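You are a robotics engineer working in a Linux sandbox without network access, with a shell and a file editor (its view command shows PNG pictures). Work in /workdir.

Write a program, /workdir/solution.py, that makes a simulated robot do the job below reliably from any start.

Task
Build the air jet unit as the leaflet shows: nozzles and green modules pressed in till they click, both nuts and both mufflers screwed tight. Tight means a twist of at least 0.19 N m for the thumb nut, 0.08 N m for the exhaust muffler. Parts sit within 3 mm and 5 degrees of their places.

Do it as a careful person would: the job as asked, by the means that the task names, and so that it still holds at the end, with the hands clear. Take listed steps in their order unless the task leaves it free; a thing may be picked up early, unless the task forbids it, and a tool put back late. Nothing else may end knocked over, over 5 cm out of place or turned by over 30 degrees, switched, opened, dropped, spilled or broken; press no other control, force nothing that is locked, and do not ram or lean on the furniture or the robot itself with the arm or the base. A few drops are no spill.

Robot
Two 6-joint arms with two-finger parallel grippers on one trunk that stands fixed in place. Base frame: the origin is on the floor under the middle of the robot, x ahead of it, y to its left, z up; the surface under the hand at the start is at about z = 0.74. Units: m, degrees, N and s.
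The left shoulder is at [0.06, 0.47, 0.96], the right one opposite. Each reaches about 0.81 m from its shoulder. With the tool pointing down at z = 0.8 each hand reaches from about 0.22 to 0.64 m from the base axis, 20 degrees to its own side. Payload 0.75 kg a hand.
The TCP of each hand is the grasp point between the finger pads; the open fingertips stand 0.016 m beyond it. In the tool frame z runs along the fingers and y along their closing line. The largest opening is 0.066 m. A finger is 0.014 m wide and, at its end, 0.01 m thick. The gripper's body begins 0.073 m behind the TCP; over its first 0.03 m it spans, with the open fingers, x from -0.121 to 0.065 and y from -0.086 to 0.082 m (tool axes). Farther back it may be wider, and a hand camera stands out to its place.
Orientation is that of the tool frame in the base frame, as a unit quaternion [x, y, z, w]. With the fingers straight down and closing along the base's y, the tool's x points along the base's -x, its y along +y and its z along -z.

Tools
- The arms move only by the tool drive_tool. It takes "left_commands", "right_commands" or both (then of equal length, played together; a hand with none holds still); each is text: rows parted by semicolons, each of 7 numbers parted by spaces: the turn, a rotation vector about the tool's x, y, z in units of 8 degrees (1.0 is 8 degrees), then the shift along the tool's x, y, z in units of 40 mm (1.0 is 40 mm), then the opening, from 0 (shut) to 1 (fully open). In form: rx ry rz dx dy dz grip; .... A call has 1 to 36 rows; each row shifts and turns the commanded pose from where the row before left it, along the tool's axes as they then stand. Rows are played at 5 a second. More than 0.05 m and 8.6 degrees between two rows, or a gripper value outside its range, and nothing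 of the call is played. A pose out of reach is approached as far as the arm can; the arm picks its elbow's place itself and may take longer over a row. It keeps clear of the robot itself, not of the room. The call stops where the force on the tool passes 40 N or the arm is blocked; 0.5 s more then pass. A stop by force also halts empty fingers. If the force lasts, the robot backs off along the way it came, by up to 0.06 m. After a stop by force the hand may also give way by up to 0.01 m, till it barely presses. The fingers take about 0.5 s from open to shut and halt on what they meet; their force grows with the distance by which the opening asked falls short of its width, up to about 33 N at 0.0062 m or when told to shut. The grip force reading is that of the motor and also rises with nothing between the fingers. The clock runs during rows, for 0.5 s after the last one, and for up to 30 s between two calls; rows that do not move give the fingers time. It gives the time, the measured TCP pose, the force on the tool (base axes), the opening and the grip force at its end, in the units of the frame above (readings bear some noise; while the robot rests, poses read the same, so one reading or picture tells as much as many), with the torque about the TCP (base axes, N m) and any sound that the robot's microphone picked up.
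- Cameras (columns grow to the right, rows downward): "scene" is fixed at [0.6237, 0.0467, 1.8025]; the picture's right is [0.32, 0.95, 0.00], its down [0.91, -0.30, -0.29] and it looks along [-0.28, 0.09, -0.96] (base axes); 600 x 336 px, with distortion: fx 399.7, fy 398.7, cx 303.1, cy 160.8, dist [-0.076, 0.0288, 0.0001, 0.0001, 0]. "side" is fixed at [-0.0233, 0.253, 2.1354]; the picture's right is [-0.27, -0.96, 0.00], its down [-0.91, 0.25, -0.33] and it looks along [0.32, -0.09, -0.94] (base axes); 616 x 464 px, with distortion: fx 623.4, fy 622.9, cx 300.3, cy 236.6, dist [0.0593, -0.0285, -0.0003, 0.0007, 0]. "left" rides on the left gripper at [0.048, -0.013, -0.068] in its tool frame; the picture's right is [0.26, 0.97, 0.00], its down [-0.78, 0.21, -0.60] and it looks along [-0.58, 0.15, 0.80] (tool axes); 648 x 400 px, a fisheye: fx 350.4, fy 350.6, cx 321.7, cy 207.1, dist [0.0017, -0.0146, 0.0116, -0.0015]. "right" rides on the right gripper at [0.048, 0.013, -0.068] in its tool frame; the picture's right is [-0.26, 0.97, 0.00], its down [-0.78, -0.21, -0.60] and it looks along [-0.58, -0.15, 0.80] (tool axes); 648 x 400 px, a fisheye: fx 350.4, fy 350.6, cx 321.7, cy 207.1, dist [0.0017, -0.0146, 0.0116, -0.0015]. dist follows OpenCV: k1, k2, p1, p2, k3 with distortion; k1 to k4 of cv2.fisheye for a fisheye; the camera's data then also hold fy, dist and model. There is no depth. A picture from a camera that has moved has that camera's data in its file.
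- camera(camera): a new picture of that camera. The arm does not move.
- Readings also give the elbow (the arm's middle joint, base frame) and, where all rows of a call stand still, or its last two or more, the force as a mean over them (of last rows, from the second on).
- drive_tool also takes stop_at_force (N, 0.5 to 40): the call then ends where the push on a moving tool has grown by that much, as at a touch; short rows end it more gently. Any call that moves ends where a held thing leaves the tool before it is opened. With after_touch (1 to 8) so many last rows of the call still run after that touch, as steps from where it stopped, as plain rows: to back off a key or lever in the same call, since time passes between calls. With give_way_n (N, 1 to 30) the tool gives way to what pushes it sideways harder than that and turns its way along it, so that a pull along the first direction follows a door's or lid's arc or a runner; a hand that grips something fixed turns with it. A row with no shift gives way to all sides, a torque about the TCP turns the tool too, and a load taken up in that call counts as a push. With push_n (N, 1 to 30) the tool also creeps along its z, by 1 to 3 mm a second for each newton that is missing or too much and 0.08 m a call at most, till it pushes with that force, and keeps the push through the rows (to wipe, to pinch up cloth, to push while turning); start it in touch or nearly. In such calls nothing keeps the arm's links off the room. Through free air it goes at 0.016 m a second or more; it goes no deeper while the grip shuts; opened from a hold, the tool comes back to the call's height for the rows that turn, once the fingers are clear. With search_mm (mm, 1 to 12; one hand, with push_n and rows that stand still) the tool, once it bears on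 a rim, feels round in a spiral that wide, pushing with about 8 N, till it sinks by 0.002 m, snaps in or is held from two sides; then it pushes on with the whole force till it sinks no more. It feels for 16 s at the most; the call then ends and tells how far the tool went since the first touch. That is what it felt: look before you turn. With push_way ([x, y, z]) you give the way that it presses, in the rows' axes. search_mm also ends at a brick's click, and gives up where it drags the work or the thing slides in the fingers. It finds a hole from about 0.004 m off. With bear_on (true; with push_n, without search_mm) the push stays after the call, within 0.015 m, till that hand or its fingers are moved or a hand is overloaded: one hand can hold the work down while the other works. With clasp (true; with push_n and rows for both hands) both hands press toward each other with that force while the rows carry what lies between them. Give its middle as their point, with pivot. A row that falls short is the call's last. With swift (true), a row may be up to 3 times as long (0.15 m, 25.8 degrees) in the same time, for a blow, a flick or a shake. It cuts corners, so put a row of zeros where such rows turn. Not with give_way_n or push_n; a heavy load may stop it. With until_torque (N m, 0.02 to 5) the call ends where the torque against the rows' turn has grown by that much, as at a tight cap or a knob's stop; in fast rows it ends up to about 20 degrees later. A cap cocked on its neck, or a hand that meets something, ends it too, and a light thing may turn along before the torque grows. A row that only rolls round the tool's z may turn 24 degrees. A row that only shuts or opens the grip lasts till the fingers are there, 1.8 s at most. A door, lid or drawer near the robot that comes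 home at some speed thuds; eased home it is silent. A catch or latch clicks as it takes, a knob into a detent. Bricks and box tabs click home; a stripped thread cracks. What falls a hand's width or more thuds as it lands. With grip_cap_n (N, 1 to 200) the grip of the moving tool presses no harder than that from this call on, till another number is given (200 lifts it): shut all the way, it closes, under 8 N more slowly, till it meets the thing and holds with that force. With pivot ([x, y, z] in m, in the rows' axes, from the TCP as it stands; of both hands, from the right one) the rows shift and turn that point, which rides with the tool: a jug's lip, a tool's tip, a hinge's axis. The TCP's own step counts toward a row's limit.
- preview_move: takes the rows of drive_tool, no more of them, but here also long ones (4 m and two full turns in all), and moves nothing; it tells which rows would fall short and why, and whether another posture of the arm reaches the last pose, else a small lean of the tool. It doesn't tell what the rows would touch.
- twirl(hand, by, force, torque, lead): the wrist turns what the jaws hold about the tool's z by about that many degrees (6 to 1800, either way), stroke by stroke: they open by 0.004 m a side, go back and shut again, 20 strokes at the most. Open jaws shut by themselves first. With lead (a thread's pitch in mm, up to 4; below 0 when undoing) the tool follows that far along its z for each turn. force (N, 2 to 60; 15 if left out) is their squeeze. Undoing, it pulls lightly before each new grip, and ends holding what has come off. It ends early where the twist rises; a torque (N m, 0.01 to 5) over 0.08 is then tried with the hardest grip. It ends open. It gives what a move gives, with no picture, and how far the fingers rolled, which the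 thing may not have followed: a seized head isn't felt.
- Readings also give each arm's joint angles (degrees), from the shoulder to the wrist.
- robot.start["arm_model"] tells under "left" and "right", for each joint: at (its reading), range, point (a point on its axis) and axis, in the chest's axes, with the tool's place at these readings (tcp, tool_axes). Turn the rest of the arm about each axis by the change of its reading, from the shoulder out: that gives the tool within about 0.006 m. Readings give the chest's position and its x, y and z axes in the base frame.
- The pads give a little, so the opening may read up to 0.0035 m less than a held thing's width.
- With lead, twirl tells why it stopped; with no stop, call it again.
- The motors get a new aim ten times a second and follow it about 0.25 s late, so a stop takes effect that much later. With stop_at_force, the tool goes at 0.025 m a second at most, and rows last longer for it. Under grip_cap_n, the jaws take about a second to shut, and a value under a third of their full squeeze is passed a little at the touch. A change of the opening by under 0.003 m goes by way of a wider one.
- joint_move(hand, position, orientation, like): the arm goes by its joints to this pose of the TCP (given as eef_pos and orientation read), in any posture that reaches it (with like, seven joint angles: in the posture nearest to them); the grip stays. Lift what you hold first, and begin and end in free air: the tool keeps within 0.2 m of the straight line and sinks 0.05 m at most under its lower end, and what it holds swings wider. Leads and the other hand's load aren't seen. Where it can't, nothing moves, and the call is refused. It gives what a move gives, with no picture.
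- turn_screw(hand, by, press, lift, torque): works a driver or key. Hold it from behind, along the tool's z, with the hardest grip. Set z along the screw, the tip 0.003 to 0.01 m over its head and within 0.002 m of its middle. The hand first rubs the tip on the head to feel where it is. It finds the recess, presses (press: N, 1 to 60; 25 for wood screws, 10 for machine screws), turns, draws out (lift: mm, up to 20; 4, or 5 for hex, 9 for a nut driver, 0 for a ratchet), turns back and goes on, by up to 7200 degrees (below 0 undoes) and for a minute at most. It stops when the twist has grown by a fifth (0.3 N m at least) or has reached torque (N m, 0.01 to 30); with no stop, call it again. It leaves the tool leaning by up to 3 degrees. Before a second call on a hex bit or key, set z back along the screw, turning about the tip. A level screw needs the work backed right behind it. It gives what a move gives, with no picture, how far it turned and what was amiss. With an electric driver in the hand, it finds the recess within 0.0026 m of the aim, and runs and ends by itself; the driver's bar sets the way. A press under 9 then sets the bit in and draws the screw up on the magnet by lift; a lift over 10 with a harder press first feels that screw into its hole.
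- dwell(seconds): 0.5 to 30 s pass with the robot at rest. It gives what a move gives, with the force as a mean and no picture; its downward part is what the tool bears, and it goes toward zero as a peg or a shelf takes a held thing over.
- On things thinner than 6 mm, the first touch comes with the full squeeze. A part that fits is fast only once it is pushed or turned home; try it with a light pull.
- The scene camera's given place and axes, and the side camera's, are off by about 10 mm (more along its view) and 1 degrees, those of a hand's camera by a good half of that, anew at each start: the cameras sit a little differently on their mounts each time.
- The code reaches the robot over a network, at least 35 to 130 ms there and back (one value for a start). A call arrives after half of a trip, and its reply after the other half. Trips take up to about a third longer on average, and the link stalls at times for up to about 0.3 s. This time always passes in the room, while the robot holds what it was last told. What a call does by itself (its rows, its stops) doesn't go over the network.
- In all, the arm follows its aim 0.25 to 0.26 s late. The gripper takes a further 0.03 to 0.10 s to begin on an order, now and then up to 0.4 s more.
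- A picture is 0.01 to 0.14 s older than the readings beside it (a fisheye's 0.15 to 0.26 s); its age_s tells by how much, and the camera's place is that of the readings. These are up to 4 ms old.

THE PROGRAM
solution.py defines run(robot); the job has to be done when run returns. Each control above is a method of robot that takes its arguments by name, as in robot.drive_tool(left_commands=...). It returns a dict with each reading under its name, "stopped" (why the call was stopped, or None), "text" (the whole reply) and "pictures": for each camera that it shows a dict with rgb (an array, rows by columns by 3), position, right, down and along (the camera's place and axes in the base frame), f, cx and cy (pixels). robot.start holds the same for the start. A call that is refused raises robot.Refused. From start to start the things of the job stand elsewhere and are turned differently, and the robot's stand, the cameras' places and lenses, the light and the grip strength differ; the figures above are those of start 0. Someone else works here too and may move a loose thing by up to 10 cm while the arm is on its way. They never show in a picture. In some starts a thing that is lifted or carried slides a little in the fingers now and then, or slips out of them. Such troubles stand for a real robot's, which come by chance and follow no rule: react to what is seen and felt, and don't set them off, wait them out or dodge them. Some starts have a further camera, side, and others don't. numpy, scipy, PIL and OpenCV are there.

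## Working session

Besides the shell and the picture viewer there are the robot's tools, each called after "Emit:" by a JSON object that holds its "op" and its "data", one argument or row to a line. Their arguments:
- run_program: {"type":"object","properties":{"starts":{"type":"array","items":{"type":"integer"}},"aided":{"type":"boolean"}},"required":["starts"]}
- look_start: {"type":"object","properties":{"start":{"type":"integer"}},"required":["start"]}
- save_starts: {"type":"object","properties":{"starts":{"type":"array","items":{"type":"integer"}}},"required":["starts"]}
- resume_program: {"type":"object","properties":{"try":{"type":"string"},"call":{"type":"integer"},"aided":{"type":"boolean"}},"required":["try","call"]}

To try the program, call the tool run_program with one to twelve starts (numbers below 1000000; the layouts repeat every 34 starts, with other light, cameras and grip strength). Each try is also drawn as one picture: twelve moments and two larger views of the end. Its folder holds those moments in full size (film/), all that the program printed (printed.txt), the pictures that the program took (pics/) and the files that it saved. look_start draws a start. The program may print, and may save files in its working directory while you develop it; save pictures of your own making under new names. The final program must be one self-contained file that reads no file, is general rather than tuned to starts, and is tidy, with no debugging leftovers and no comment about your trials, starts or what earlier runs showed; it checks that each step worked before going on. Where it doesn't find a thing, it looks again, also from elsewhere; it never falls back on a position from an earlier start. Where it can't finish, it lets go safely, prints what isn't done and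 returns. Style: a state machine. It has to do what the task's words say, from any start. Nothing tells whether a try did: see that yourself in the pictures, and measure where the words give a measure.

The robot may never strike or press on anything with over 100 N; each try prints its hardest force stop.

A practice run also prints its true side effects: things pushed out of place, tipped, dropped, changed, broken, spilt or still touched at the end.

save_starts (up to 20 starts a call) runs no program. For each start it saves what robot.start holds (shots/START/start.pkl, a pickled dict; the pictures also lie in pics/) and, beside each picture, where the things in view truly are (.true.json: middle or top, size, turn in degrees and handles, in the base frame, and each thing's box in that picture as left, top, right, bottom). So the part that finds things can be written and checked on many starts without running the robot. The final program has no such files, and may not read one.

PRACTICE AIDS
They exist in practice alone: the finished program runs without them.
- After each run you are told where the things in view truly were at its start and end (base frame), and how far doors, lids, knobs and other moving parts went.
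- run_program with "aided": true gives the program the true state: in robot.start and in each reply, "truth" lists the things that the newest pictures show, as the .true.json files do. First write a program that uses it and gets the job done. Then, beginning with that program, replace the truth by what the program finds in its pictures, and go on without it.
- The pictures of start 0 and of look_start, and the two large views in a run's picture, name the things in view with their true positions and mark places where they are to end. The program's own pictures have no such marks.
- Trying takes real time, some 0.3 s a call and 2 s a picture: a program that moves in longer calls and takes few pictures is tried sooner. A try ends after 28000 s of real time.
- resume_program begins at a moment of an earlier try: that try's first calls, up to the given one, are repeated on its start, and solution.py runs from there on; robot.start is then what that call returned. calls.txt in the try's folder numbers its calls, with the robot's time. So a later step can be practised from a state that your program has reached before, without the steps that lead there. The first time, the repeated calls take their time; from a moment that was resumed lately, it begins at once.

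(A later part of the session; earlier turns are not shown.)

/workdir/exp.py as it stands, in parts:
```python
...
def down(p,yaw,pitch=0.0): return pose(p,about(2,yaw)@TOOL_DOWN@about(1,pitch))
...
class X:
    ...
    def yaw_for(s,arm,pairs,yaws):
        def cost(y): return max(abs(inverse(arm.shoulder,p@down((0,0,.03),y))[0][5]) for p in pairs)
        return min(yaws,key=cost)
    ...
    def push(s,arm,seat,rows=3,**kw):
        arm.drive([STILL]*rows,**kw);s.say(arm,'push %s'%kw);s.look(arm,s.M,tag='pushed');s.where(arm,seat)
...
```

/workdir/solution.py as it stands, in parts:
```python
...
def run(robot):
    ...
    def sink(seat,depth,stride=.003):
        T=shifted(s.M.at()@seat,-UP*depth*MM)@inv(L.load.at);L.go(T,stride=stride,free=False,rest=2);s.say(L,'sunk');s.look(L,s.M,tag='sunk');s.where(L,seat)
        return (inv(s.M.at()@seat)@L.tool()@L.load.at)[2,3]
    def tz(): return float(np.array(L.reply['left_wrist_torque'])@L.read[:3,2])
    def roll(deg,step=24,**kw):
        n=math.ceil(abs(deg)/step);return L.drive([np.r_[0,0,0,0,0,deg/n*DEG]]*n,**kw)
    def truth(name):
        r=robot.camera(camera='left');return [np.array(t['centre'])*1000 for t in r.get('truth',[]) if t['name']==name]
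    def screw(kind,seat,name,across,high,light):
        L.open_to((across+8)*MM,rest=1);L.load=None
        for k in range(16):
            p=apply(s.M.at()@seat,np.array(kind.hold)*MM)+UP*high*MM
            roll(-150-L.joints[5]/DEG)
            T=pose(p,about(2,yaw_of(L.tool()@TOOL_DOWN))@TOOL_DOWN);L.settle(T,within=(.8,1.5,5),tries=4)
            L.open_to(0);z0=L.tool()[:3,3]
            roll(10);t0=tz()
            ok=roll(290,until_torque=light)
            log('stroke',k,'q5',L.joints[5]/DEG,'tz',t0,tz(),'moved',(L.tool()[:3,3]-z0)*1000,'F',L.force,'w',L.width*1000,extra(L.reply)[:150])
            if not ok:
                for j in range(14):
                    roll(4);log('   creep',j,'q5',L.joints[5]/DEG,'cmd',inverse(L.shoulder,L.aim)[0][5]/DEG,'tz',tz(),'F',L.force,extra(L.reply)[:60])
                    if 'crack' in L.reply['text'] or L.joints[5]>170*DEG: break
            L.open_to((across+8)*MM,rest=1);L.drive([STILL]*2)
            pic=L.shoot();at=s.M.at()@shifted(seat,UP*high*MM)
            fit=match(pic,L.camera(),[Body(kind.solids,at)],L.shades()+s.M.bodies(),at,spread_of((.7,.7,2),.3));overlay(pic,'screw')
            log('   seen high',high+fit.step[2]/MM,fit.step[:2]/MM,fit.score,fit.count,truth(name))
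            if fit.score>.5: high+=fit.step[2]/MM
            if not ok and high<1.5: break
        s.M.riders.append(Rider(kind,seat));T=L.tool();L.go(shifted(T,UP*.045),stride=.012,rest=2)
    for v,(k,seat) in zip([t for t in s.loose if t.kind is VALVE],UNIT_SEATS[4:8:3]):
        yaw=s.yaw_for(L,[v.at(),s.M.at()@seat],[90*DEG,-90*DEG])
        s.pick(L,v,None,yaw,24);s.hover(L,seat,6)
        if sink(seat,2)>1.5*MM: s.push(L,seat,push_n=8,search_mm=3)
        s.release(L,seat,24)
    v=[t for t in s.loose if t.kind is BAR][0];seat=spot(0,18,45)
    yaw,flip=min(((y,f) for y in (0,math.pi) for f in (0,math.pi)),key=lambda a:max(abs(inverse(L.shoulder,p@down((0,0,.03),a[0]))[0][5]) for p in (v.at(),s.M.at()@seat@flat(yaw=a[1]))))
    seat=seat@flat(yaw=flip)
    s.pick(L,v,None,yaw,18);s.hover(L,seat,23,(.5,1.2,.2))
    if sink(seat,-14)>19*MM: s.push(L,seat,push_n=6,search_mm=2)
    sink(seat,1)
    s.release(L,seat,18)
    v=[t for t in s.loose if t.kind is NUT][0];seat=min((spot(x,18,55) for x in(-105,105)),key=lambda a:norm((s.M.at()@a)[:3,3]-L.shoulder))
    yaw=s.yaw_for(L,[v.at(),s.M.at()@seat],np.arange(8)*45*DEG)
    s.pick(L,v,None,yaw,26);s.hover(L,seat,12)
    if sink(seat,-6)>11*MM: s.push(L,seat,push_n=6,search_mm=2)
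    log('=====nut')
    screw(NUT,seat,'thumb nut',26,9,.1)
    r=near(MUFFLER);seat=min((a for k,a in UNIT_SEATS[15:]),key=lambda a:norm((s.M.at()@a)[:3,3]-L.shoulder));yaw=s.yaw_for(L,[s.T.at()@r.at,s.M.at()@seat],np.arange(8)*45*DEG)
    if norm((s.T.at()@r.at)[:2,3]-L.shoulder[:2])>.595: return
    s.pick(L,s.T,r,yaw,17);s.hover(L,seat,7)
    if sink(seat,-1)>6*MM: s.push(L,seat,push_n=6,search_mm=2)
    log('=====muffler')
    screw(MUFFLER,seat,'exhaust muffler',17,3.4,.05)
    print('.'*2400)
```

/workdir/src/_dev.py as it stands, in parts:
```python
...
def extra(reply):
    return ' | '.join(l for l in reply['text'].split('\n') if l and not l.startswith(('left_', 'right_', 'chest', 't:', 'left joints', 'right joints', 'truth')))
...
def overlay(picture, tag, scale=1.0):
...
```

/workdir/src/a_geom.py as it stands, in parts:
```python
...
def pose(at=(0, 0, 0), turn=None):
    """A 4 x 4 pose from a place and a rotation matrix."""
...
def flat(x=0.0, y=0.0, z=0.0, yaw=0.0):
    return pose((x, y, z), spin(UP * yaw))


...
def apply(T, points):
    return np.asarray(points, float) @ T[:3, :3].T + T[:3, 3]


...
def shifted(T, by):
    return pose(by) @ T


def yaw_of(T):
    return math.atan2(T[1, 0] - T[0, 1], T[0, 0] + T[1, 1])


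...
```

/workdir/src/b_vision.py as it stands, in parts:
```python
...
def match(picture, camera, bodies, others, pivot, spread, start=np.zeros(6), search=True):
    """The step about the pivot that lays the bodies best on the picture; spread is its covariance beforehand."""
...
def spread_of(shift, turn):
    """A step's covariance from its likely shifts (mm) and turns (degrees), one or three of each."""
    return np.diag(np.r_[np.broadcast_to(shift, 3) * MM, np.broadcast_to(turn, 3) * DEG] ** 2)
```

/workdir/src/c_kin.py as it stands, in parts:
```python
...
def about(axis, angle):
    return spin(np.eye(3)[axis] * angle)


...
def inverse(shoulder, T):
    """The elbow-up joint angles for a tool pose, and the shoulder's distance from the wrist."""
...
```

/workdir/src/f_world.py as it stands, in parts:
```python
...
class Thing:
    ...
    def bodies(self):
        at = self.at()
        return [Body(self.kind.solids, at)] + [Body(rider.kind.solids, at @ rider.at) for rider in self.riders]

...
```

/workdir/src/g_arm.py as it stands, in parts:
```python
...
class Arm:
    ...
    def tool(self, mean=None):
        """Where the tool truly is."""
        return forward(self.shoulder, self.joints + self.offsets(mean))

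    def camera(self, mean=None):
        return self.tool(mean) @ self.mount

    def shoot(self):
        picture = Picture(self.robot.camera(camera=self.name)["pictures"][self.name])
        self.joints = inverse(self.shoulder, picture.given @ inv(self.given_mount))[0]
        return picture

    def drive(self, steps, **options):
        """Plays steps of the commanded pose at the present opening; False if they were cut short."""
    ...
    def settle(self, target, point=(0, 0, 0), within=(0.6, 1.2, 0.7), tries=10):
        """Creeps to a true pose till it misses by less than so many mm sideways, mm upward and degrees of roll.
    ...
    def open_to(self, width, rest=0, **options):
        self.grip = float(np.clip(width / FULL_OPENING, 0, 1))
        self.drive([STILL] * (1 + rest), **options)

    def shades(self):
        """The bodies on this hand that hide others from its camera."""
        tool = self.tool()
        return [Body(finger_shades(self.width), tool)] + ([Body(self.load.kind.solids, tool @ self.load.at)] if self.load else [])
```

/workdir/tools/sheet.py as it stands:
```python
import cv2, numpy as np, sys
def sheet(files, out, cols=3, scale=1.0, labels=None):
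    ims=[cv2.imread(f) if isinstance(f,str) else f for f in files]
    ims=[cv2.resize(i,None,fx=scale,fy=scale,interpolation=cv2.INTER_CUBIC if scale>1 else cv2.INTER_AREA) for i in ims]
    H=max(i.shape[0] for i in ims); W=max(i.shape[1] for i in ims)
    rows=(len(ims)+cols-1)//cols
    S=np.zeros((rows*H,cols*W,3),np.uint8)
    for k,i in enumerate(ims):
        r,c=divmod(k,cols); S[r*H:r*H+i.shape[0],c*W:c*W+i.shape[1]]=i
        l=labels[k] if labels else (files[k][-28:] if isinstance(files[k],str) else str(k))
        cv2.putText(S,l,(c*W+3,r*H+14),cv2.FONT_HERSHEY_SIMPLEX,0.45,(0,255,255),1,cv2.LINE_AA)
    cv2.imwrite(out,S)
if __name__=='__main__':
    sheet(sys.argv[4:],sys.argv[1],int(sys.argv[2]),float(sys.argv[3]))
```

View /workdir/v/a.png

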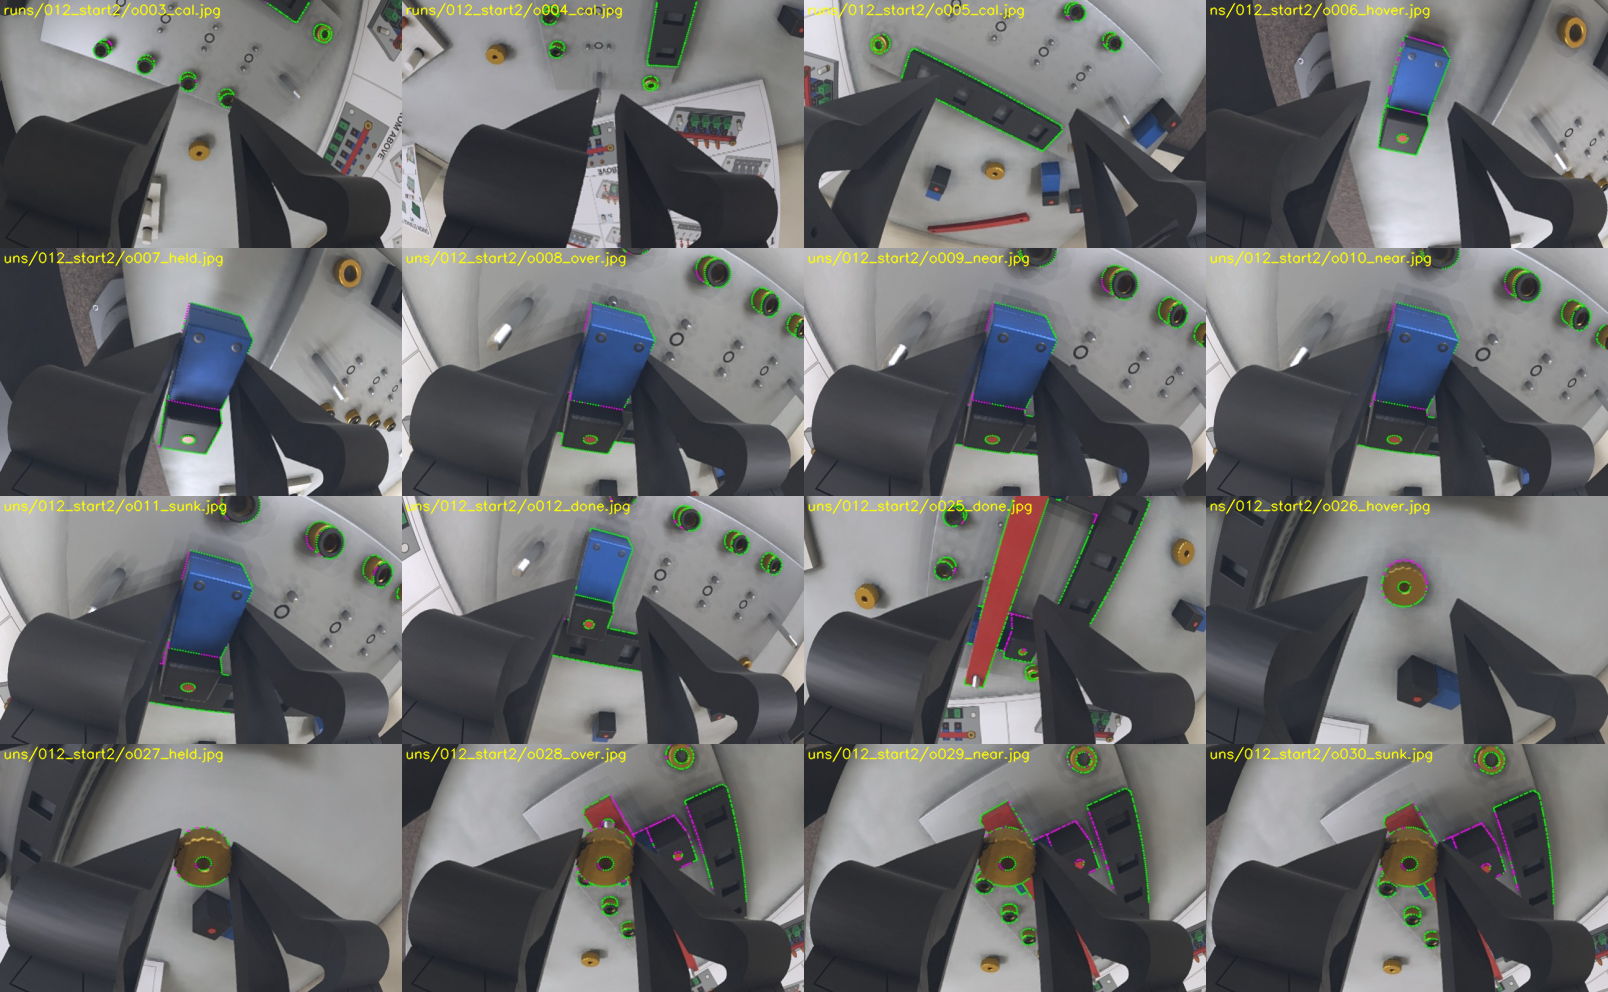

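```bash
cd /workdir && python3 - <<'E'
import sys; sys.path[:0]=['/workdir/tools']
from sheet import *
import glob
g=lambda n:cv2.imread(glob.glob('/workdir/runs/012_start2/o%03d*'%n)[0])
sheet([g(8)[60:180,120:240],g(9)[85:205,110:230],g(12)[45:165,150:270],g(6)[165:285,490:610],g(28)[70:190,270:390],g(25)[220:340,220:340]],'/workdir/v/a.png',3,4)
E
```

```text
(no output)
```

View /workdir/v/a.png

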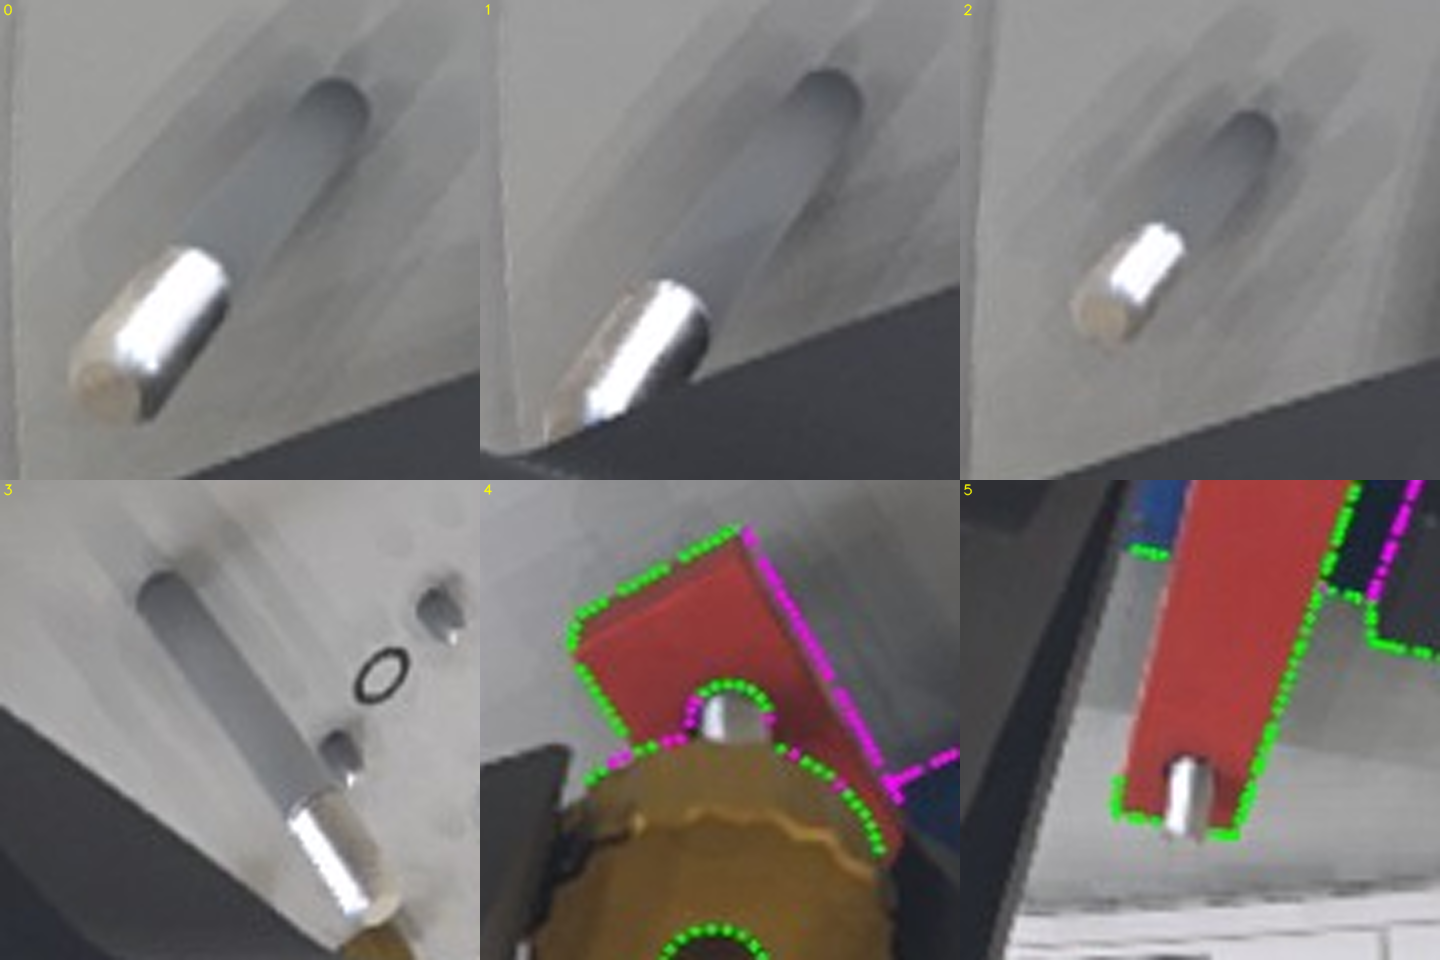

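```bash
cd /workdir && python3 - <<'E'
s=open('solution.py').read()
a=s.index("    def screw(");b=s.index("    for v,(k,seat)")
s=s[:a]+'''    def screw(kind,seat,name,across,high,light):
        for k in range(16):
            p=apply(s.M.at()@seat,np.array(kind.hold)*MM)+UP*high*MM
            if k:
                roll(-160-L.joints[5]/DEG)
                T=pose(p,about(2,yaw_of(L.tool()[:3,:3]@TOOL_DOWN))@TOOL_DOWN);L.settle(T,within=(.8,1.5,5),tries=4)
                L.open_to(0)
            z0=L.tool()[:3,3];F0=L.force
            roll(10);t0=tz()
            ok=roll(160-L.joints[5]/DEG,until_torque=light)
            log('stroke',k,'t',L.reply['t'],'q5',L.joints[5]/DEG,'tz',t0,tz(),'moved',(L.tool()[:3,3]-z0)*1000,'F',F0,L.force,'w',L.width*1000,extra(L.reply)[:150])
            if not ok:
                for j in range(14):
                    roll(4);log('   creep',j,'q5',L.joints[5]/DEG,'cmd',inverse(L.shoulder,L.aim)[0][5]/DEG,'tz',tz(),'F',L.force,extra(L.reply)[:60])
                    if 'crack' in L.reply['text'] or L.joints[5]>170*DEG: break
            L.open_to((across+10)*MM,rest=1);L.load=None;L.drive([STILL]*2)
            pic=L.shoot();at=s.M.at()@shifted(seat,UP*high*MM)
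            fit=match(pic,L.camera(),[Body(kind.solids,at)],L.shades()+s.M.bodies(),at,spread_of((.7,.7,2),.3));overlay(pic,'screw')
            log('   seen high',high+fit.step[2]/MM,fit.step[:2]/MM,fit.score,fit.count,truth(name))
            if fit.score>.5: high+=fit.step[2]/MM
            if not ok and high<1.5: break
        s.M.riders.append(Rider(kind,seat));T=L.tool();L.go(shifted(T,UP*.045),stride=.012,rest=2)
    def low_roll(part,seat):
        yaw=s.yaw_for(L,[part],np.arange(8)*45*DEG)
        turn=min(np.arange(36)*10*DEG,key=lambda a:abs(inverse(L.shoulder,s.M.at()@seat@down((0,0,.03),yaw+a))[0][5]+150*DEG))
        return yaw,seat@flat(yaw=turn)
'''+s[b:]
s=s.replace("[t for t in s.loose if t.kind is VALVE],","[t for t in s.loose if t.kind is VALVE][::2],")
s=s.replace("    sink(seat,1)\n","    if sink(seat,1)>3*MM: s.push(L,seat,push_n=6,search_mm=2);sink(seat,1)\n")
s=s.replace("    yaw=s.yaw_for(L,[v.at(),s.M.at()@seat],np.arange(8)*45*DEG)\n","    yaw,seat=low_roll(v.at(),seat)\n")
s=s.replace("yaw=s.yaw_for(L,[s.T.at()@r.at,s.M.at()@seat],np.arange(8)*45*DEG)","yaw,seat=low_roll(s.T.at()@r.at,seat)")
s=s.replace("if sink(seat,-6)>11*MM","if sink(seat,-7)>11*MM")
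open('solution.py','w').write(s)
E
```

```text
(no output)
```

Emit:
{"op": "run_program", "data": {
  "starts": [2,31],
  "aided": true
}}

```text
start 2: the program ran to its end; ended at 486 s after 364 calls; force stops 0; side effects: none; picture: runs/013_start2/film.png
truly, at the start (base frame, m): valve manifold middle [0.443, 0.278, 0.773], turned 164.0 degrees; solenoid valve middle [0.254, 0.305, 0.756], turned -16.0 degrees; solenoid valve middle [0.27, 0.462, 0.756], turned 111.0 degrees; solenoid valve middle [0.5, 0.497, 0.756], turned -12.0 degrees; solenoid valve middle [0.344, 0.44, 0.756], turned -158.0 degrees; clamp bar middle [0.429, 0.629, 0.745], turned -140.0 degrees; driver module middle [0.309, 0.033, 0.764], turned -89.0 degrees; air nozzle middle [0.364, 0.034, 0.763], turned -179.0 degrees; driver module middle [0.31, -0.013, 0.764], turned -89.0 degrees; air nozzle middle [0.365, -0.012, 0.763], turned -179.0 degrees; driver module middle [0.311, -0.059, 0.764], turned -89.0 degrees; air nozzle middle [0.366, -0.058, 0.763], turned -179.0 degrees; driver module middle [0.312, -0.105, 0.764], turned -89.0 degrees; air nozzle middle [0.367, -0.104, 0.763], turned -179.0 degrees; thumb nut middle [0.423, 0.44, 0.748], turned -129.0 degrees; exhaust muffler middle [0.415, 0.012, 0.765], turned -179.0 degrees
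truly, at the end (base frame, m): valve manifold middle [0.444, 0.278, 0.773], turned 164.0 degrees; solenoid valve middle [0.503, 0.257, 0.777], turned 164.0 degrees; solenoid valve middle [0.27, 0.462, 0.756], turned 111.0 degrees; solenoid valve middle [0.382, 0.292, 0.777], turned 164.0 degrees; solenoid valve middle [0.344, 0.44, 0.756], turned -158.0 degrees; clamp bar middle [0.507, 0.598, 0.745], turned -141.0 degrees; driver module middle [0.309, 0.033, 0.764], turned -89.0 degrees; air nozzle middle [0.364, 0.034, 0.763], turned -179.0 degrees; driver module middle [0.31, -0.013, 0.764], turned -89.0 degrees; air nozzle middle [0.365, -0.012, 0.763], turned -179.0 degrees; driver module middle [0.311, -0.059, 0.764], turned -89.0 degrees; air nozzle middle [0.366, -0.058, 0.763], turned -179.0 degrees; driver module middle [0.312, -0.105, 0.764], turned -89.0 degrees; air nozzle middle [0.367, -0.104, 0.763], turned -179.0 degrees; thumb nut middle [0.338, 0.292, 0.803], turned -147.0 degrees; exhaust muffler middle [0.275, 0.378, 0.749], turned 29.0 degrees
.4  0.6] [-0.7 -0.7  0.9] w 0.0 
   seen high 6.05 [0.7  0.12] 0.24 12 [array([275., 378., 749.])]
...............................................................................................................................................................................................................................................................................................................................................................................................................................................................................................................................................................................................................................................................................................................................................................................................................................................................................................................................................................................................................................................................................................................................................................................................................................................................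.................................................................................................................................................................................................................................................................................................................................................................................................................................................................................................................................................................................................................................................................................................................................................................................................................................................................................................................................................................................................................................................................................................................................................................................................................................

start 31: the program ran to its end; ended at 333 s after 258 calls; force stops 0; side effects: none; picture: runs/013_start31/film.png
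truly, at the start (base frame, m): valve manifold middle [0.351, 0.303, 0.773], turned 84.0 degrees; solenoid valve middle [0.466, 0.509, 0.756], turned -176.0 degrees; solenoid valve middle [0.485, 0.618, 0.756], turned 50.0 degrees; solenoid valve middle [0.297, 0.512, 0.756], turned -60.0 degrees; solenoid valve middle [0.52, 0.266, 0.756], turned 177.0 degrees; clamp bar middle [0.469, 0.32, 0.745], turned -88.0 degrees; driver module middle [0.275, 0.007, 0.764], turned -77.0 degrees; air nozzle middle [0.329, 0.019, 0.763], turned -167.0 degrees; driver module middle [0.285, -0.038, 0.764], turned -77.0 degrees; air nozzle middle [0.339, -0.026, 0.763], turned -167.0 degrees; driver module middle [0.295, -0.083, 0.764], turned -77.0 degrees; air nozzle middle [0.349, -0.071, 0.763], turned -167.0 degrees; driver module middle [0.305, -0.128, 0.764], turned -77.0 degrees; air nozzle middle [0.359, -0.116, 0.763], turned -167.0 degrees; thumb nut middle [0.471, 0.085, 0.748], turned -179.0 degrees; exhaust muffler middle [0.382, 0.008, 0.765], turned -167.0 degrees
truly, at the end (base frame, m): valve manifold middle [0.351, 0.303, 0.773], turned 84.0 degrees; solenoid valve middle [0.341, 0.241, 0.777], turned 84.0 degrees; solenoid valve middle [0.485, 0.618, 0.756], turned 50.0 degrees; solenoid valve middle [0.354, 0.366, 0.777], turned 84.0 degrees; solenoid valve middle [0.52, 0.266, 0.756], turned 177.0 degrees; clamp bar middle [0.335, 0.305, 0.795], turned -96.0 degrees; driver module middle [0.275, 0.007, 0.764], turned -78.0 degrees; air nozzle middle [0.329, 0.019, 0.763], turned -168.0 degrees; driver module middle [0.285, -0.038, 0.764], turned -78.0 degrees; air nozzle middle [0.339, -0.026, 0.763], turned -168.0 degrees; driver module middle [0.295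, -0.083, 0.764], turned -78.0 degrees; air nozzle middle [0.349, -0.071, 0.763], turned -168.0 degrees; driver module middle [0.305, -0.128, 0.764], turned -78.0 degrees; air nozzle middle [0.359, -0.116, 0.763], turned -168.0 degrees; thumb nut middle [0.346, 0.409, 0.801], turned -126.0 degrees; exhaust muffler middle [0.41, 0.414, 0.781], turned 54.0 degrees
 tz -0.36 F [-0.5 -1.4  0.1] 
   seen high -0.26 [-0.23 -0.39] 0.93 43 [array([410., 414., 781.])]
................................................................................................................................................................................................................................................................................................................................................................................................................................................................................................................................................................................................................................................................................................................................................................................................................................................................................................................................................................................................................................................................................................................................................................................................................................................................................................................................................................................................................................................................................................................................................................................................................................................................................................................................................................................................................................................................................................................................................................................................................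................................................................................................................................................................................................................................................................................................................................................................................................................................................................................
```

```bash
cd /workdir && for s in 2 31; do grep -v "obs\|load \|settled" runs/013_start$s/printed.txt | sed -n '/=====nut/,$p' | cut -c1-210 | head -90; done
```

```text
=====nut
stroke 0 t 146.1 q5 159.53 tz -0.05 -0.08 moved [ 1.25  1.12 -2.99] F [0.1 0.  0.9] [ 2.9 -0.4 -2.4] w 24.3 
   seen high 4.19 [-0.9 -0.5] 0.66 75 [array([338., 291., 808.])]
stroke 1 t 158.7 q5 159.78 tz -0.07 -0.09 moved [ 0.12  0.29 -0.64] F [-1.6 -0.2  0.6] [-0.6 -0.2  1.7] w 24.9 
   seen high 3.0 [-1.01 -0.61] 0.68 75 [array([338., 291., 807.])]
stroke 2 t 171.1 q5 159.51 tz -0.06 -0.02 moved [ 0.05  0.07 -0.53] F [-0.8 -0.2  2.4] [ 0.1 -0.4 -0.1] w 24.6 
   seen high 1.98 [-1.05 -0.67] 0.69 76 [array([338., 292., 807.])]
stroke 3 t 182.0 q5 160.57 tz -0.1 -0.03 moved [-0.12 -0.04 -0.48] F [-1.7 -0.4 -0.7] [-0.8 -0.9 -0.2] w 24.3 
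   seen high 1.15 [-1.16 -0.77] 0.77 89 [array([338., 292., 806.])]
stroke 4 t 194.1 q5 159.68 tz -0.05 -0.03 moved [ 0.12  0.12 -0.46] F [-1.4 -0.4 -0.4] [ 0.2  0.2 -0.1] w 24.7 
   seen high 0.15 [-1.08 -0.48] 0.68 76 [array([338., 292., 805.])]
stroke 5 t 205.9 q5 160.23 tz -0.06 -0.06 moved [ 0.47  0.51 -0.71] F [-1.7  0.1  1.2] [-0.2 -0.6  0.6] w 24.5 
   seen high -0.4 [-1.03 -0.57] 0.67 74 [array([338., 292., 804.])]
stroke 6 t 216.8 q5 159.59 tz -0.06 -0.09 moved [-0.15 -0.04 -0.54] F [-1.7  0.8  0.7] [-2.6  0.1  0.1] w 24.7 
   seen high -1.4 [-1.05 -0.51] 0.76 85 [array([338., 292., 803.])]
left STOP stopped in row 5 (left hand): the torque grew by the amount asked; the commanded pose is now the measured one
stroke 7 t 226.8 q5 -80.13 tz -0.08 0.28 moved [1.03 0.96 0.13] F [0.2 1.  2.5] [ 0.7 -1.2  0. ] w 24.7 stopped in row 5 (left hand): the torque grew by the amount asked; the commanded pose is now the measured 
   creep 0 q5 -77.54 cmd -76.13 tz -0.43 F [0.5 0.7 0.1] 
   creep 1 q5 -73.78 cmd -72.13 tz -0.42 F [ 0.2 -0.4  0.4] 
   creep 2 q5 -69.44 cmd -68.13 tz -0.35 F [0.1 0.1 0.9] 
   creep 3 q5 -65.52 cmd -64.13 tz -0.28 F [ 1.7 -0.8 -1.7] 
   creep 4 q5 -61.5 cmd -60.13 tz -0.23 F [ 1.3 -2.5 -1. ] 
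   creep 5 q5 -57.8 cmd -56.13 tz -0.13 F [ 2.1 -1.5 -0.7] 
   creep 6 q5 -53.78 cmd -52.13 tz -0.22 F [ 1.3 -0.7 -0.1] 
   creep 7 q5 -49.87 cmd -48.13 tz -0.36 F [ 1.9 -2.1 -1.5] 
   creep 8 q5 -45.84 cmd -44.13 tz -0.46 F [ 2.6 -1.7 -1.9] 
   creep 9 q5 -41.96 cmd -40.13 tz -0.37 F [ 1.2 -3.3  0.3] 
   creep 10 q5 -37.88 cmd -36.13 tz -0.32 F [ 1.7 -2.1  0.7] 
   creep 11 q5 -33.57 cmd -32.13 tz -0.26 F [ 0.3 -1.6  0.2] 
   creep 12 q5 -29.57 cmd -28.13 tz -0.17 F [ 1.3 -1.3  0.3] 
   creep 13 q5 -25.29 cmd -24.13 tz -0.13 F [ 0.3 -1.   0.8] 
   seen high -2.21 [0.27 0.32] 0.59 64 [array([338., 292., 803.])]
shut t 249.2 tool [415.03  11.84 779.06] F [ 2.4 -2.6  5.3] w 15.5 ff 29.1 
lift [ 0.76 -1.06 14.26]
lifted t 252.4 tool [415.23  12.33 828.62] F [ 0.6 -1.2 -2.3] w 15.5 ff 29.2 
  part in seat [-0.26 -0.78 10.38  0.12  0.21  0.26]
  part in seat [-0.01 -0.59  9.07  0.65 -0.03  0.06]
sunk t 274.3 tool [351.31 356.64 800.7 ] F [-5.4  2.8 19.1] w 15.5 ff 29.0 
  part in seat [-2.46 -0.46  7.01  0.34  0.61  0.21]
left STOP the left tool went since the first touch: [-0.0004, 0.0001, 0.0001]
push {'push_n': 6, 'search_mm': 2} t 291.3 tool [350.71 356.67 800.76] F [-1.4 -0.4  7.2] w 15.5 ff 28.7 the left tool went since the first touch: [-0.0004, 0.0001, 0.0001]
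  part in seat [-2.44 -0.45  7.24  0.32  1.02  0.7 ]
=====muffler
stroke 0 t 295.6 q5 160.52 tz -0.1 -0.07 moved [ 0.61  0.76 -0.56] F [-1.4 -0.4  7.2] [-0.4  1.   7. ] w 15.5 
   seen high 5.94 [ 0.73 -0.05] 0.26 13 [array([275., 378., 749.])]
stroke 1 t 309.6 q5 159.8 tz -0.07 -0.02 moved [-0.75  0.72  0.1 ] F [ 3.2 -1.2 -1.9] [ 0.   0.3 -1.7] w 0.0 
   seen high 5.91 [ 0.82 -0.08] 0.24 12 [array([275., 378., 749.])]
stroke 2 t 322.1 q5 160.34 tz -0.03 -0.03 moved [ 1.17 -1.07  1.18] F [-1.5  1.7 -0.1] [-1.2 -0.1 -0.4] w 0.1 
   seen high 5.96 [0.73 0.13] 0.29 14 [array([275., 378., 749.])]
stroke 3 t 336.5 q5 159.09 tz -0.08 -0.0 moved [1.23 0.43 0.09] F [-2.6  1.1  0.3] [-0.1  0.3 -0.1] w 0.1 
   seen high 5.95 [0.73 0.01] 0.24 11 [array([275., 378., 749.])]
stroke 4 t 348.2 q5 159.33 tz -0.01 -0.02 moved [-0.77  0.51 -0.15] F [-0.2  0.3  0.4] [-1.5  1.6  0.3] w 0.3 
   seen high 5.66 [0.59 0.09] 0.24 12 [array([275., 378., 749.])]
stroke 5 t 360.7 q5 159.89 tz -0.05 -0.03 moved [ 1.08  1.28 -0.13] F [-1.  -0.5 -0.2] [ 0.9  0.7 -0.6] w 0.1 
   seen high 5.79 [ 0.71 -0.01] 0.24 12 [array([275., 378., 749.])]
stroke 6 t 372.4 q5 160.04 tz -0.05 -0.06 moved [ 0.15 -0.17  0.08] F [-0.9 -0.3  0.6] [-1.6  0.8  0.2] w 0.0 
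   seen high 6.0 [0.66 0.11] 0.2 10 [array([275., 378., 749.])]
stroke 7 t 383.5 q5 159.55 tz -0.07 -0.04 moved [ 0.09  0.19 -0.1 ] F [0.8 0.2 0.7] [ 0.3 -0.2  0.5] w 0.1 
   seen high 5.96 [0.56 0.27] 0.22 11 [array([275., 378., 749.])]
stroke 8 t 394.3 q5 160.02 tz -0.02 -0.01 moved [-0.5  -0.06 -0.22] F [-0.3 -0.2  0.2] [ 0.8 -0.6  0.3] w 0.0 
   seen high 6.05 [0.7  0.16] 0.24 12 [array([275., 378., 749.])]
stroke 9 t 405.9 q5 160.58 tz -0.0 0.02 moved [-0.84 -0.14 -0.23] F [ 2.4 -0.9 -2.2] [ 2.9 -2.1 -2.6] w 0.1 
   seen high 6.09 [0.79 0.19] 0.23 12 [array([275., 378., 749.])]
stroke 10 t 419.5 q5 159.39 tz -0.01 0.02 moved [ 0.5   0.06 -0.28] F [-0.5  0.1  0.5] [0.  0.5 0.2] w 0.1 
   seen high 6.02 [0.69 0.12] 0.2 10 [array([275., 378., 749.])]
stroke 11 t 432.1 q5 160.26 tz -0.03 -0.04 moved [ 0.75  0.73 -0.37] F [-0.7  0.8  0.2] [-1.1 -0.5  1. ] w 0.1 
   seen high 5.93 [ 0.88 -0.33] 0.24 12 [array([275., 378., 749.])]
stroke 12 t 444.7 q5 160.5 tz -0.05 0.01 moved [-0.02  0.17 -0.13] F [-0.1 -0.1  0.9] [-0.9 -0.1  0.6] w 0.0 
   seen high 5.78 [0.64 0.05] 0.18 9 [array([275., 378., 749.])]
stroke 13 t 457.2 q5 159.2 tz -0.07 -0.05 moved [-0.42 -0.21 -0.25] F [-0.2  0.3 -0.7] [0.1 0.4 1. ] w 0.0 
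   seen high 5.88 [0.57 0.33] 0.22 10 [array([275., 378., 749.])]
stroke 14 t 469.6 q5 159.86 tz -0.04 0.01 moved [-0.04  0.69  0.31] F [-0.9 -0.2  0.8] [-1.7  0.2  0.8] w 0.1 
   seen high 6.0 [ 0.88 -0.23] 0.24 12 [array([275., 378., 749.])]
stroke 15 t 481.4 q5 160.24 tz -0.04 -0.04 moved [0.5  0.17 0.11] F [ 0.1 -0.4  0.6] [-0.7 -0.7  0.9] w 0.0 
   seen high 6.05 [0.7  0.12] 0.24 12 [array([275., 378., 749.])]
..................................................................................................................................................................................................................
=====nut
stroke 0 t 136.1 q5 159.82 tz 0.0 -0.01 moved [ 0.16 -0.64 -1.65] F [0.5 0.3 1.4] [-0.2  1.   1.2] w 24.3 
   seen high 4.46 [0.02 0.31] 0.69 77 [array([346., 409., 809.])]
stroke 1 t 147.8 q5 160.03 tz -0.05 -0.11 moved [-0.1 -0.3 -0.7] F [-1.9  0.3  0.3] [-2.6  0.   0.1] w 24.9 
   seen high 3.21 [-0.16  0.32] 0.64 71 [array([346., 409., 808.])]
stroke 2 t 158.5 q5 160.35 tz -0.09 -0.06 moved [-0.1   0.19 -0.6 ] F [ 0.5 -0.6  0.5] [ 0.3  0.  -1.3] w 25.0 
   seen high 2.64 [-0.04  0.37] 0.6 67 [array([346., 409., 807.])]
stroke 3 t 169.2 q5 159.7 tz -0.07 -0.07 moved [-0.1 -0.2 -0.6] F [-0.4  0.2 -0.1] [ 0.2 -0.2 -0.8] w 24.3 
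   seen high 1.54 [-0.01  0.51] 0.67 74 [array([346., 409., 806.])]
stroke 4 t 181.4 q5 160.27 tz -0.08 -0.08 moved [-0.21 -0.1  -0.9 ] F [-1.5  0.6 -0.2] [0.9 0.3 0. ] w 24.9 
   seen high 0.51 [-0.22  0.15] 0.7 74 [array([346., 409., 805.])]
stroke 5 t 191.8 q5 159.71 tz -0.02 -0.06 moved [-0.2  0.1 -0.5] F [0.6 0.2 0.5] [1.7 0.9 0.3] w 25.0 
   seen high -0.15 [-0.4   0.27] 0.68 71 [array([346., 409., 804.])]
stroke 6 t 202.6 q5 159.99 tz -0.07 -0.09 moved [-0.1 -0.3 -0.6] F [0.4 0.2 0.4] [-0.6  0.3  0.5] w 24.2 
   seen high -1.22 [0.02 0.23] 0.7 72 [array([346., 409., 803.])]
stroke 7 t 216.4 q5 159.31 tz -0.06 -0.1 moved [-0.2  0.3 -0.7] F [-0.3  1.1  0.8] [-0.4 -1.  -1. ] w 24.8 
   seen high -2.09 [-0.11  0.5 ] 0.65 69 [array([346., 409., 803.])]
stroke 8 t 227.8 q5 159.04 tz -0.05 -0.11 moved [ 0.  -0.  -0.9] F [-0.8  0.2 -0.2] [0.1 1.1 0.8] w 24.9 
   seen high -2.94 [-0.25  0.45] 0.69 69 [array([346., 409., 802.])]
left STOP stopped in row 4 (left hand): the torque grew by the amount asked; the commanded pose is now the measured one
stroke 9 t 236.9 q5 -76.58 tz -0.12 0.21 moved [-0.5 -0.2 -0.1] F [0.5 0.2 0.6] [ 1.5 -0.2 -0.9] w 24.4 stopped in row 4 (left hand): the torque grew by the amount asked; the commanded pose is now the measured 
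   creep 0 q5 -73.65 cmd -72.58 tz -0.15 F [ 1.  -0.5  1.7] 
   creep 1 q5 -69.77 cmd -68.58 tz -0.08 F [ 0.3 -0.1  1.8] 
   creep 2 q5 -65.13 cmd -64.58 tz -0.09 F [ 0.6 -0.3  0.9] 
   creep 3 q5 -61.59 cmd -60.58 tz -0.07 F [ 0.5 -0.2  1. ] 
   creep 4 q5 -57.64 cmd -56.58 tz -0.09 F [ 0.1 -0.4  1.1] 
   creep 5 q5 -53.76 cmd -52.58 tz -0.1 F [ 1.  -0.5  1.3] 
   creep 6 q5 -49.64 cmd -48.58 tz -0.07 F [ 1.1 -0.6  0.4] 
   creep 7 q5 -45.19 cmd -44.58 tz -0.1 F [ 0.  -0.5  0.5] 
   creep 8 q5 -41.63 cmd -40.58 tz -0.16 F [3.2 0.4 0.5] 
   creep 9 q5 -37.42 cmd -36.58 tz -0.08 F [2.  0.  0.1] 
   creep 10 q5 -33.12 cmd -32.58 tz -0.09 F [ 1.9 -0.2  1.1] 
   creep 11 q5 -29.78 cmd -28.58 tz -0.1 F [ 0.3 -0.7  0.6] 
   creep 12 q5 -25.38 cmd -24.58 tz -0.1 F [ 0.5 -0.1  0.4] 
   creep 13 q5 -21.65 cmd -20.58 tz -0.11 F [1.2 0.  0.1] 
   seen high -3.55 [0.36 0.14] 0.69 73 [array([346., 409., 801.])]
shut t 261.3 tool [381.64   8.68 780.64] F [-3.4  3.2 -0.1] w 15.5 ff 32.9 
lift [ 2.52 -1.86 14.8 ]
lifted t 264.4 tool [380.93   9.26 831.97] F [ 0.1  0.2 -2.3] w 15.5 ff 32.4 
  part in seat [ 0.33 -0.5   9.93  0.17 -0.14 -0.16]
sunk t 278.7 tool [410.73 413.1  796.66] F [-6.9  0.6  4.6] w 15.5 ff 32.0 
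  part in seat [-0.31 -0.14  1.68  0.6  -0.08 -0.14]
=====muffler
stroke 0 t 282.8 q5 160.24 tz -0.08 -0.07 moved [ 0.72  0.61 -0.07] F [-6.9  0.6  4.6] [-3.6  1.2  3.1] w 15.5 
   seen high 2.24 [-0.91  0.12] 0.98 49 [array([410., 414., 783.])]
stroke 1 t 295.0 q5 159.95 tz -0.02 0.01 moved [ 0.   0.2 -0.7] F [-1.3  1.4 -0.1] [ 0.7  0.4 -0.2] w 15.6 
   seen high 1.21 [-0.74  0.05] 0.98 50 [array([410., 414., 782.])]
stroke 2 t 305.7 q5 160.09 tz -0.06 -0.1 moved [-0.1 -0.1 -0.7] F [-1.9 -0.1 -0.1] [ 0.2  1.2 -0.1] w 15.7 
   seen high 0.41 [-0.63  0.01] 0.98 50 [array([410., 414., 781.])]
left STOP stopped in row 7 (left hand): the torque grew by the amount asked; the commanded pose is now the measured one
stroke 3 t 316.8 q5 -33.87 tz -0.05 0.13 moved [-0.6  0.  -0.3] F [-0.9  0.9  0.1] [ 0.2 -0.5  1. ] w 15.9 stopped in row 7 (left hand): the torque grew by the amount asked; the commanded pose is now the measur
   creep 0 q5 -31.7 cmd -29.87 tz -0.17 F [-0.1  0.  -0.6] 
   creep 1 q5 -27.22 cmd -25.87 tz -0.13 F [-1.4 -0.1 -0.8] 
   creep 2 q5 -22.95 cmd -21.87 tz -0.15 F [-0.9  0.3 -0.4] 
   creep 3 q5 -19.68 cmd -17.87 tz -0.21 F [-0.6 -1.5 -0.4] 
   creep 4 q5 -15.56 cmd -13.87 tz -0.3 F [-1.3  0.7  0.1] 
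   creep 5 q5 -12.07 cmd -9.87 tz -0.36 F [-0.1 -0.9 -0.2] 
   creep 6 q5 -7.94 cmd -5.87 tz -0.36 F [-0.4 -1.7 -0.3] 
   creep 7 q5 -3.99 cmd -1.87 tz -0.29 F [-1.2 -0.9 -0.2] 
   creep 8 q5 0.36 cmd 2.13 tz -0.33 F [ 0.8 -1.1  2.3] 
   creep 9 q5 4.69 cmd 6.13 tz -0.38 F [-1.4 -1.4  1.1] 
   creep 10 q5 8.18 cmd 10.13 tz -0.42 F [-2.3 -1.4 -0.2] 
   creep 11 q5 12.59 cmd 14.13 tz -0.28 F [ 0.6 -1.1  1.1] 
   creep 12 q5 16.42 cmd 18.13 tz -0.34 F [-0.3 -2.2  0.4] 
   creep 13 q5 20.3 cmd 22.13 tz -0.36 F [-0.5 -1.4  0.1] 
   seen high -0.26 [-0.23 -0.39] 0.93 43 [array([410., 414., 781.])]
..................................................................................................................................................................................................................
```

```bash
cd /workdir && grep -v "obs " runs/013_start31/printed.txt | sed -n '/load bar/,/load nut/p' | cut -c1-200 | head -40; grep -n "search_mm" runs/013_start31/calls.txt | cut -c1-300; ls -l --time-style=full-iso runs/013_start2/o001* runs/013_start2/printed.txt runs/013_start2/solution.py
```

```text
   load bar 0.96 192 [-0.78  0.02  0.38] [ 0.02 -0.02  0.  ] [1.05 0.14 0.29 0.9  0.29 0.05]
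   load bar 0.99 197 [ 0.15  0.01 -0.02] [ 0.06 -0.05  0.02] [1.07 0.15 0.3  0.89 0.29 0.05]
   unsettled [-0.8  -0.09  0.95] [ 0.19  0.27 -0.03]
   load bar 0.99 192 [ 0.21  0.   -0.07] [ 0.   -0.09  0.01] [1.06 0.15 0.3  0.9  0.3  0.05]
  part in seat [ 0.07  0.69 24.55  0.28 -0.33  0.01]
sunk t 103.3 tool [334.61 304.99 817.68] F [ 0.  -0.4 -0.2] w 17.2 ff 32.0 
   load bar 1.0 201 [ 0.12 -0.   -0.04] [-0.07  0.17 -0.01] [1.03 0.15 0.29 0.88 0.29 0.05]
  part in seat [ 0.26 -0.57 14.37  0.26  0.21  0.13]
sunk t 106.0 tool [334.68 303.95 803.19] F [ 1.2 -1.   2.5] w 17.2 ff 31.6 
   load bar 1.0 183 [ 0.2   0.   -0.02] [ 0.03 -0.24  0.02] [1.1  0.14 0.3  0.88 0.29 0.05]
  part in seat [ 0.95 -0.61 -0.35 -0.01 -0.38 -0.03]
open t 107.8 tool [334.51 303.95 803.1 ] F [ 0.4 -0.5  0.3] w 26.0 ff 0.1 
up [-0.36  0.81 47.31]
   settled 1 [ 0.35 -0.62 -0.1 ] [ 0.12 -0.24  0.05]
shut t 116.4 tool [471.3   84.1  760.94] F [-0.8  0.  -0.1] w 24.3 ff 32.1 
lift [-0.25  1.08  9.85]
lifted t 119.6 tool [472.35  82.91 811.54] F [-0.7  0.6 -2.5] w 24.3 ff 32.5 
   load nut 0.45 35 [0.07 0.04 0.16] [-0.1  -0.12  0.01] [0.36 0.19 0.47 0.88 1.47 0.99]
-rw-r--r-- 1 agent agent 41308 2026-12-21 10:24:49.984999255 +0000 runs/013_start2/o001_cal.jpg
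-rw-r--r-- 1 agent agent 17175 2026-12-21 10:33:01.824094272 +0000 runs/013_start2/printed.txt
-rw-r--r-- 1 agent agent  4142 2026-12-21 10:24:23.859490045 +0000 runs/013_start2/solution.py
```

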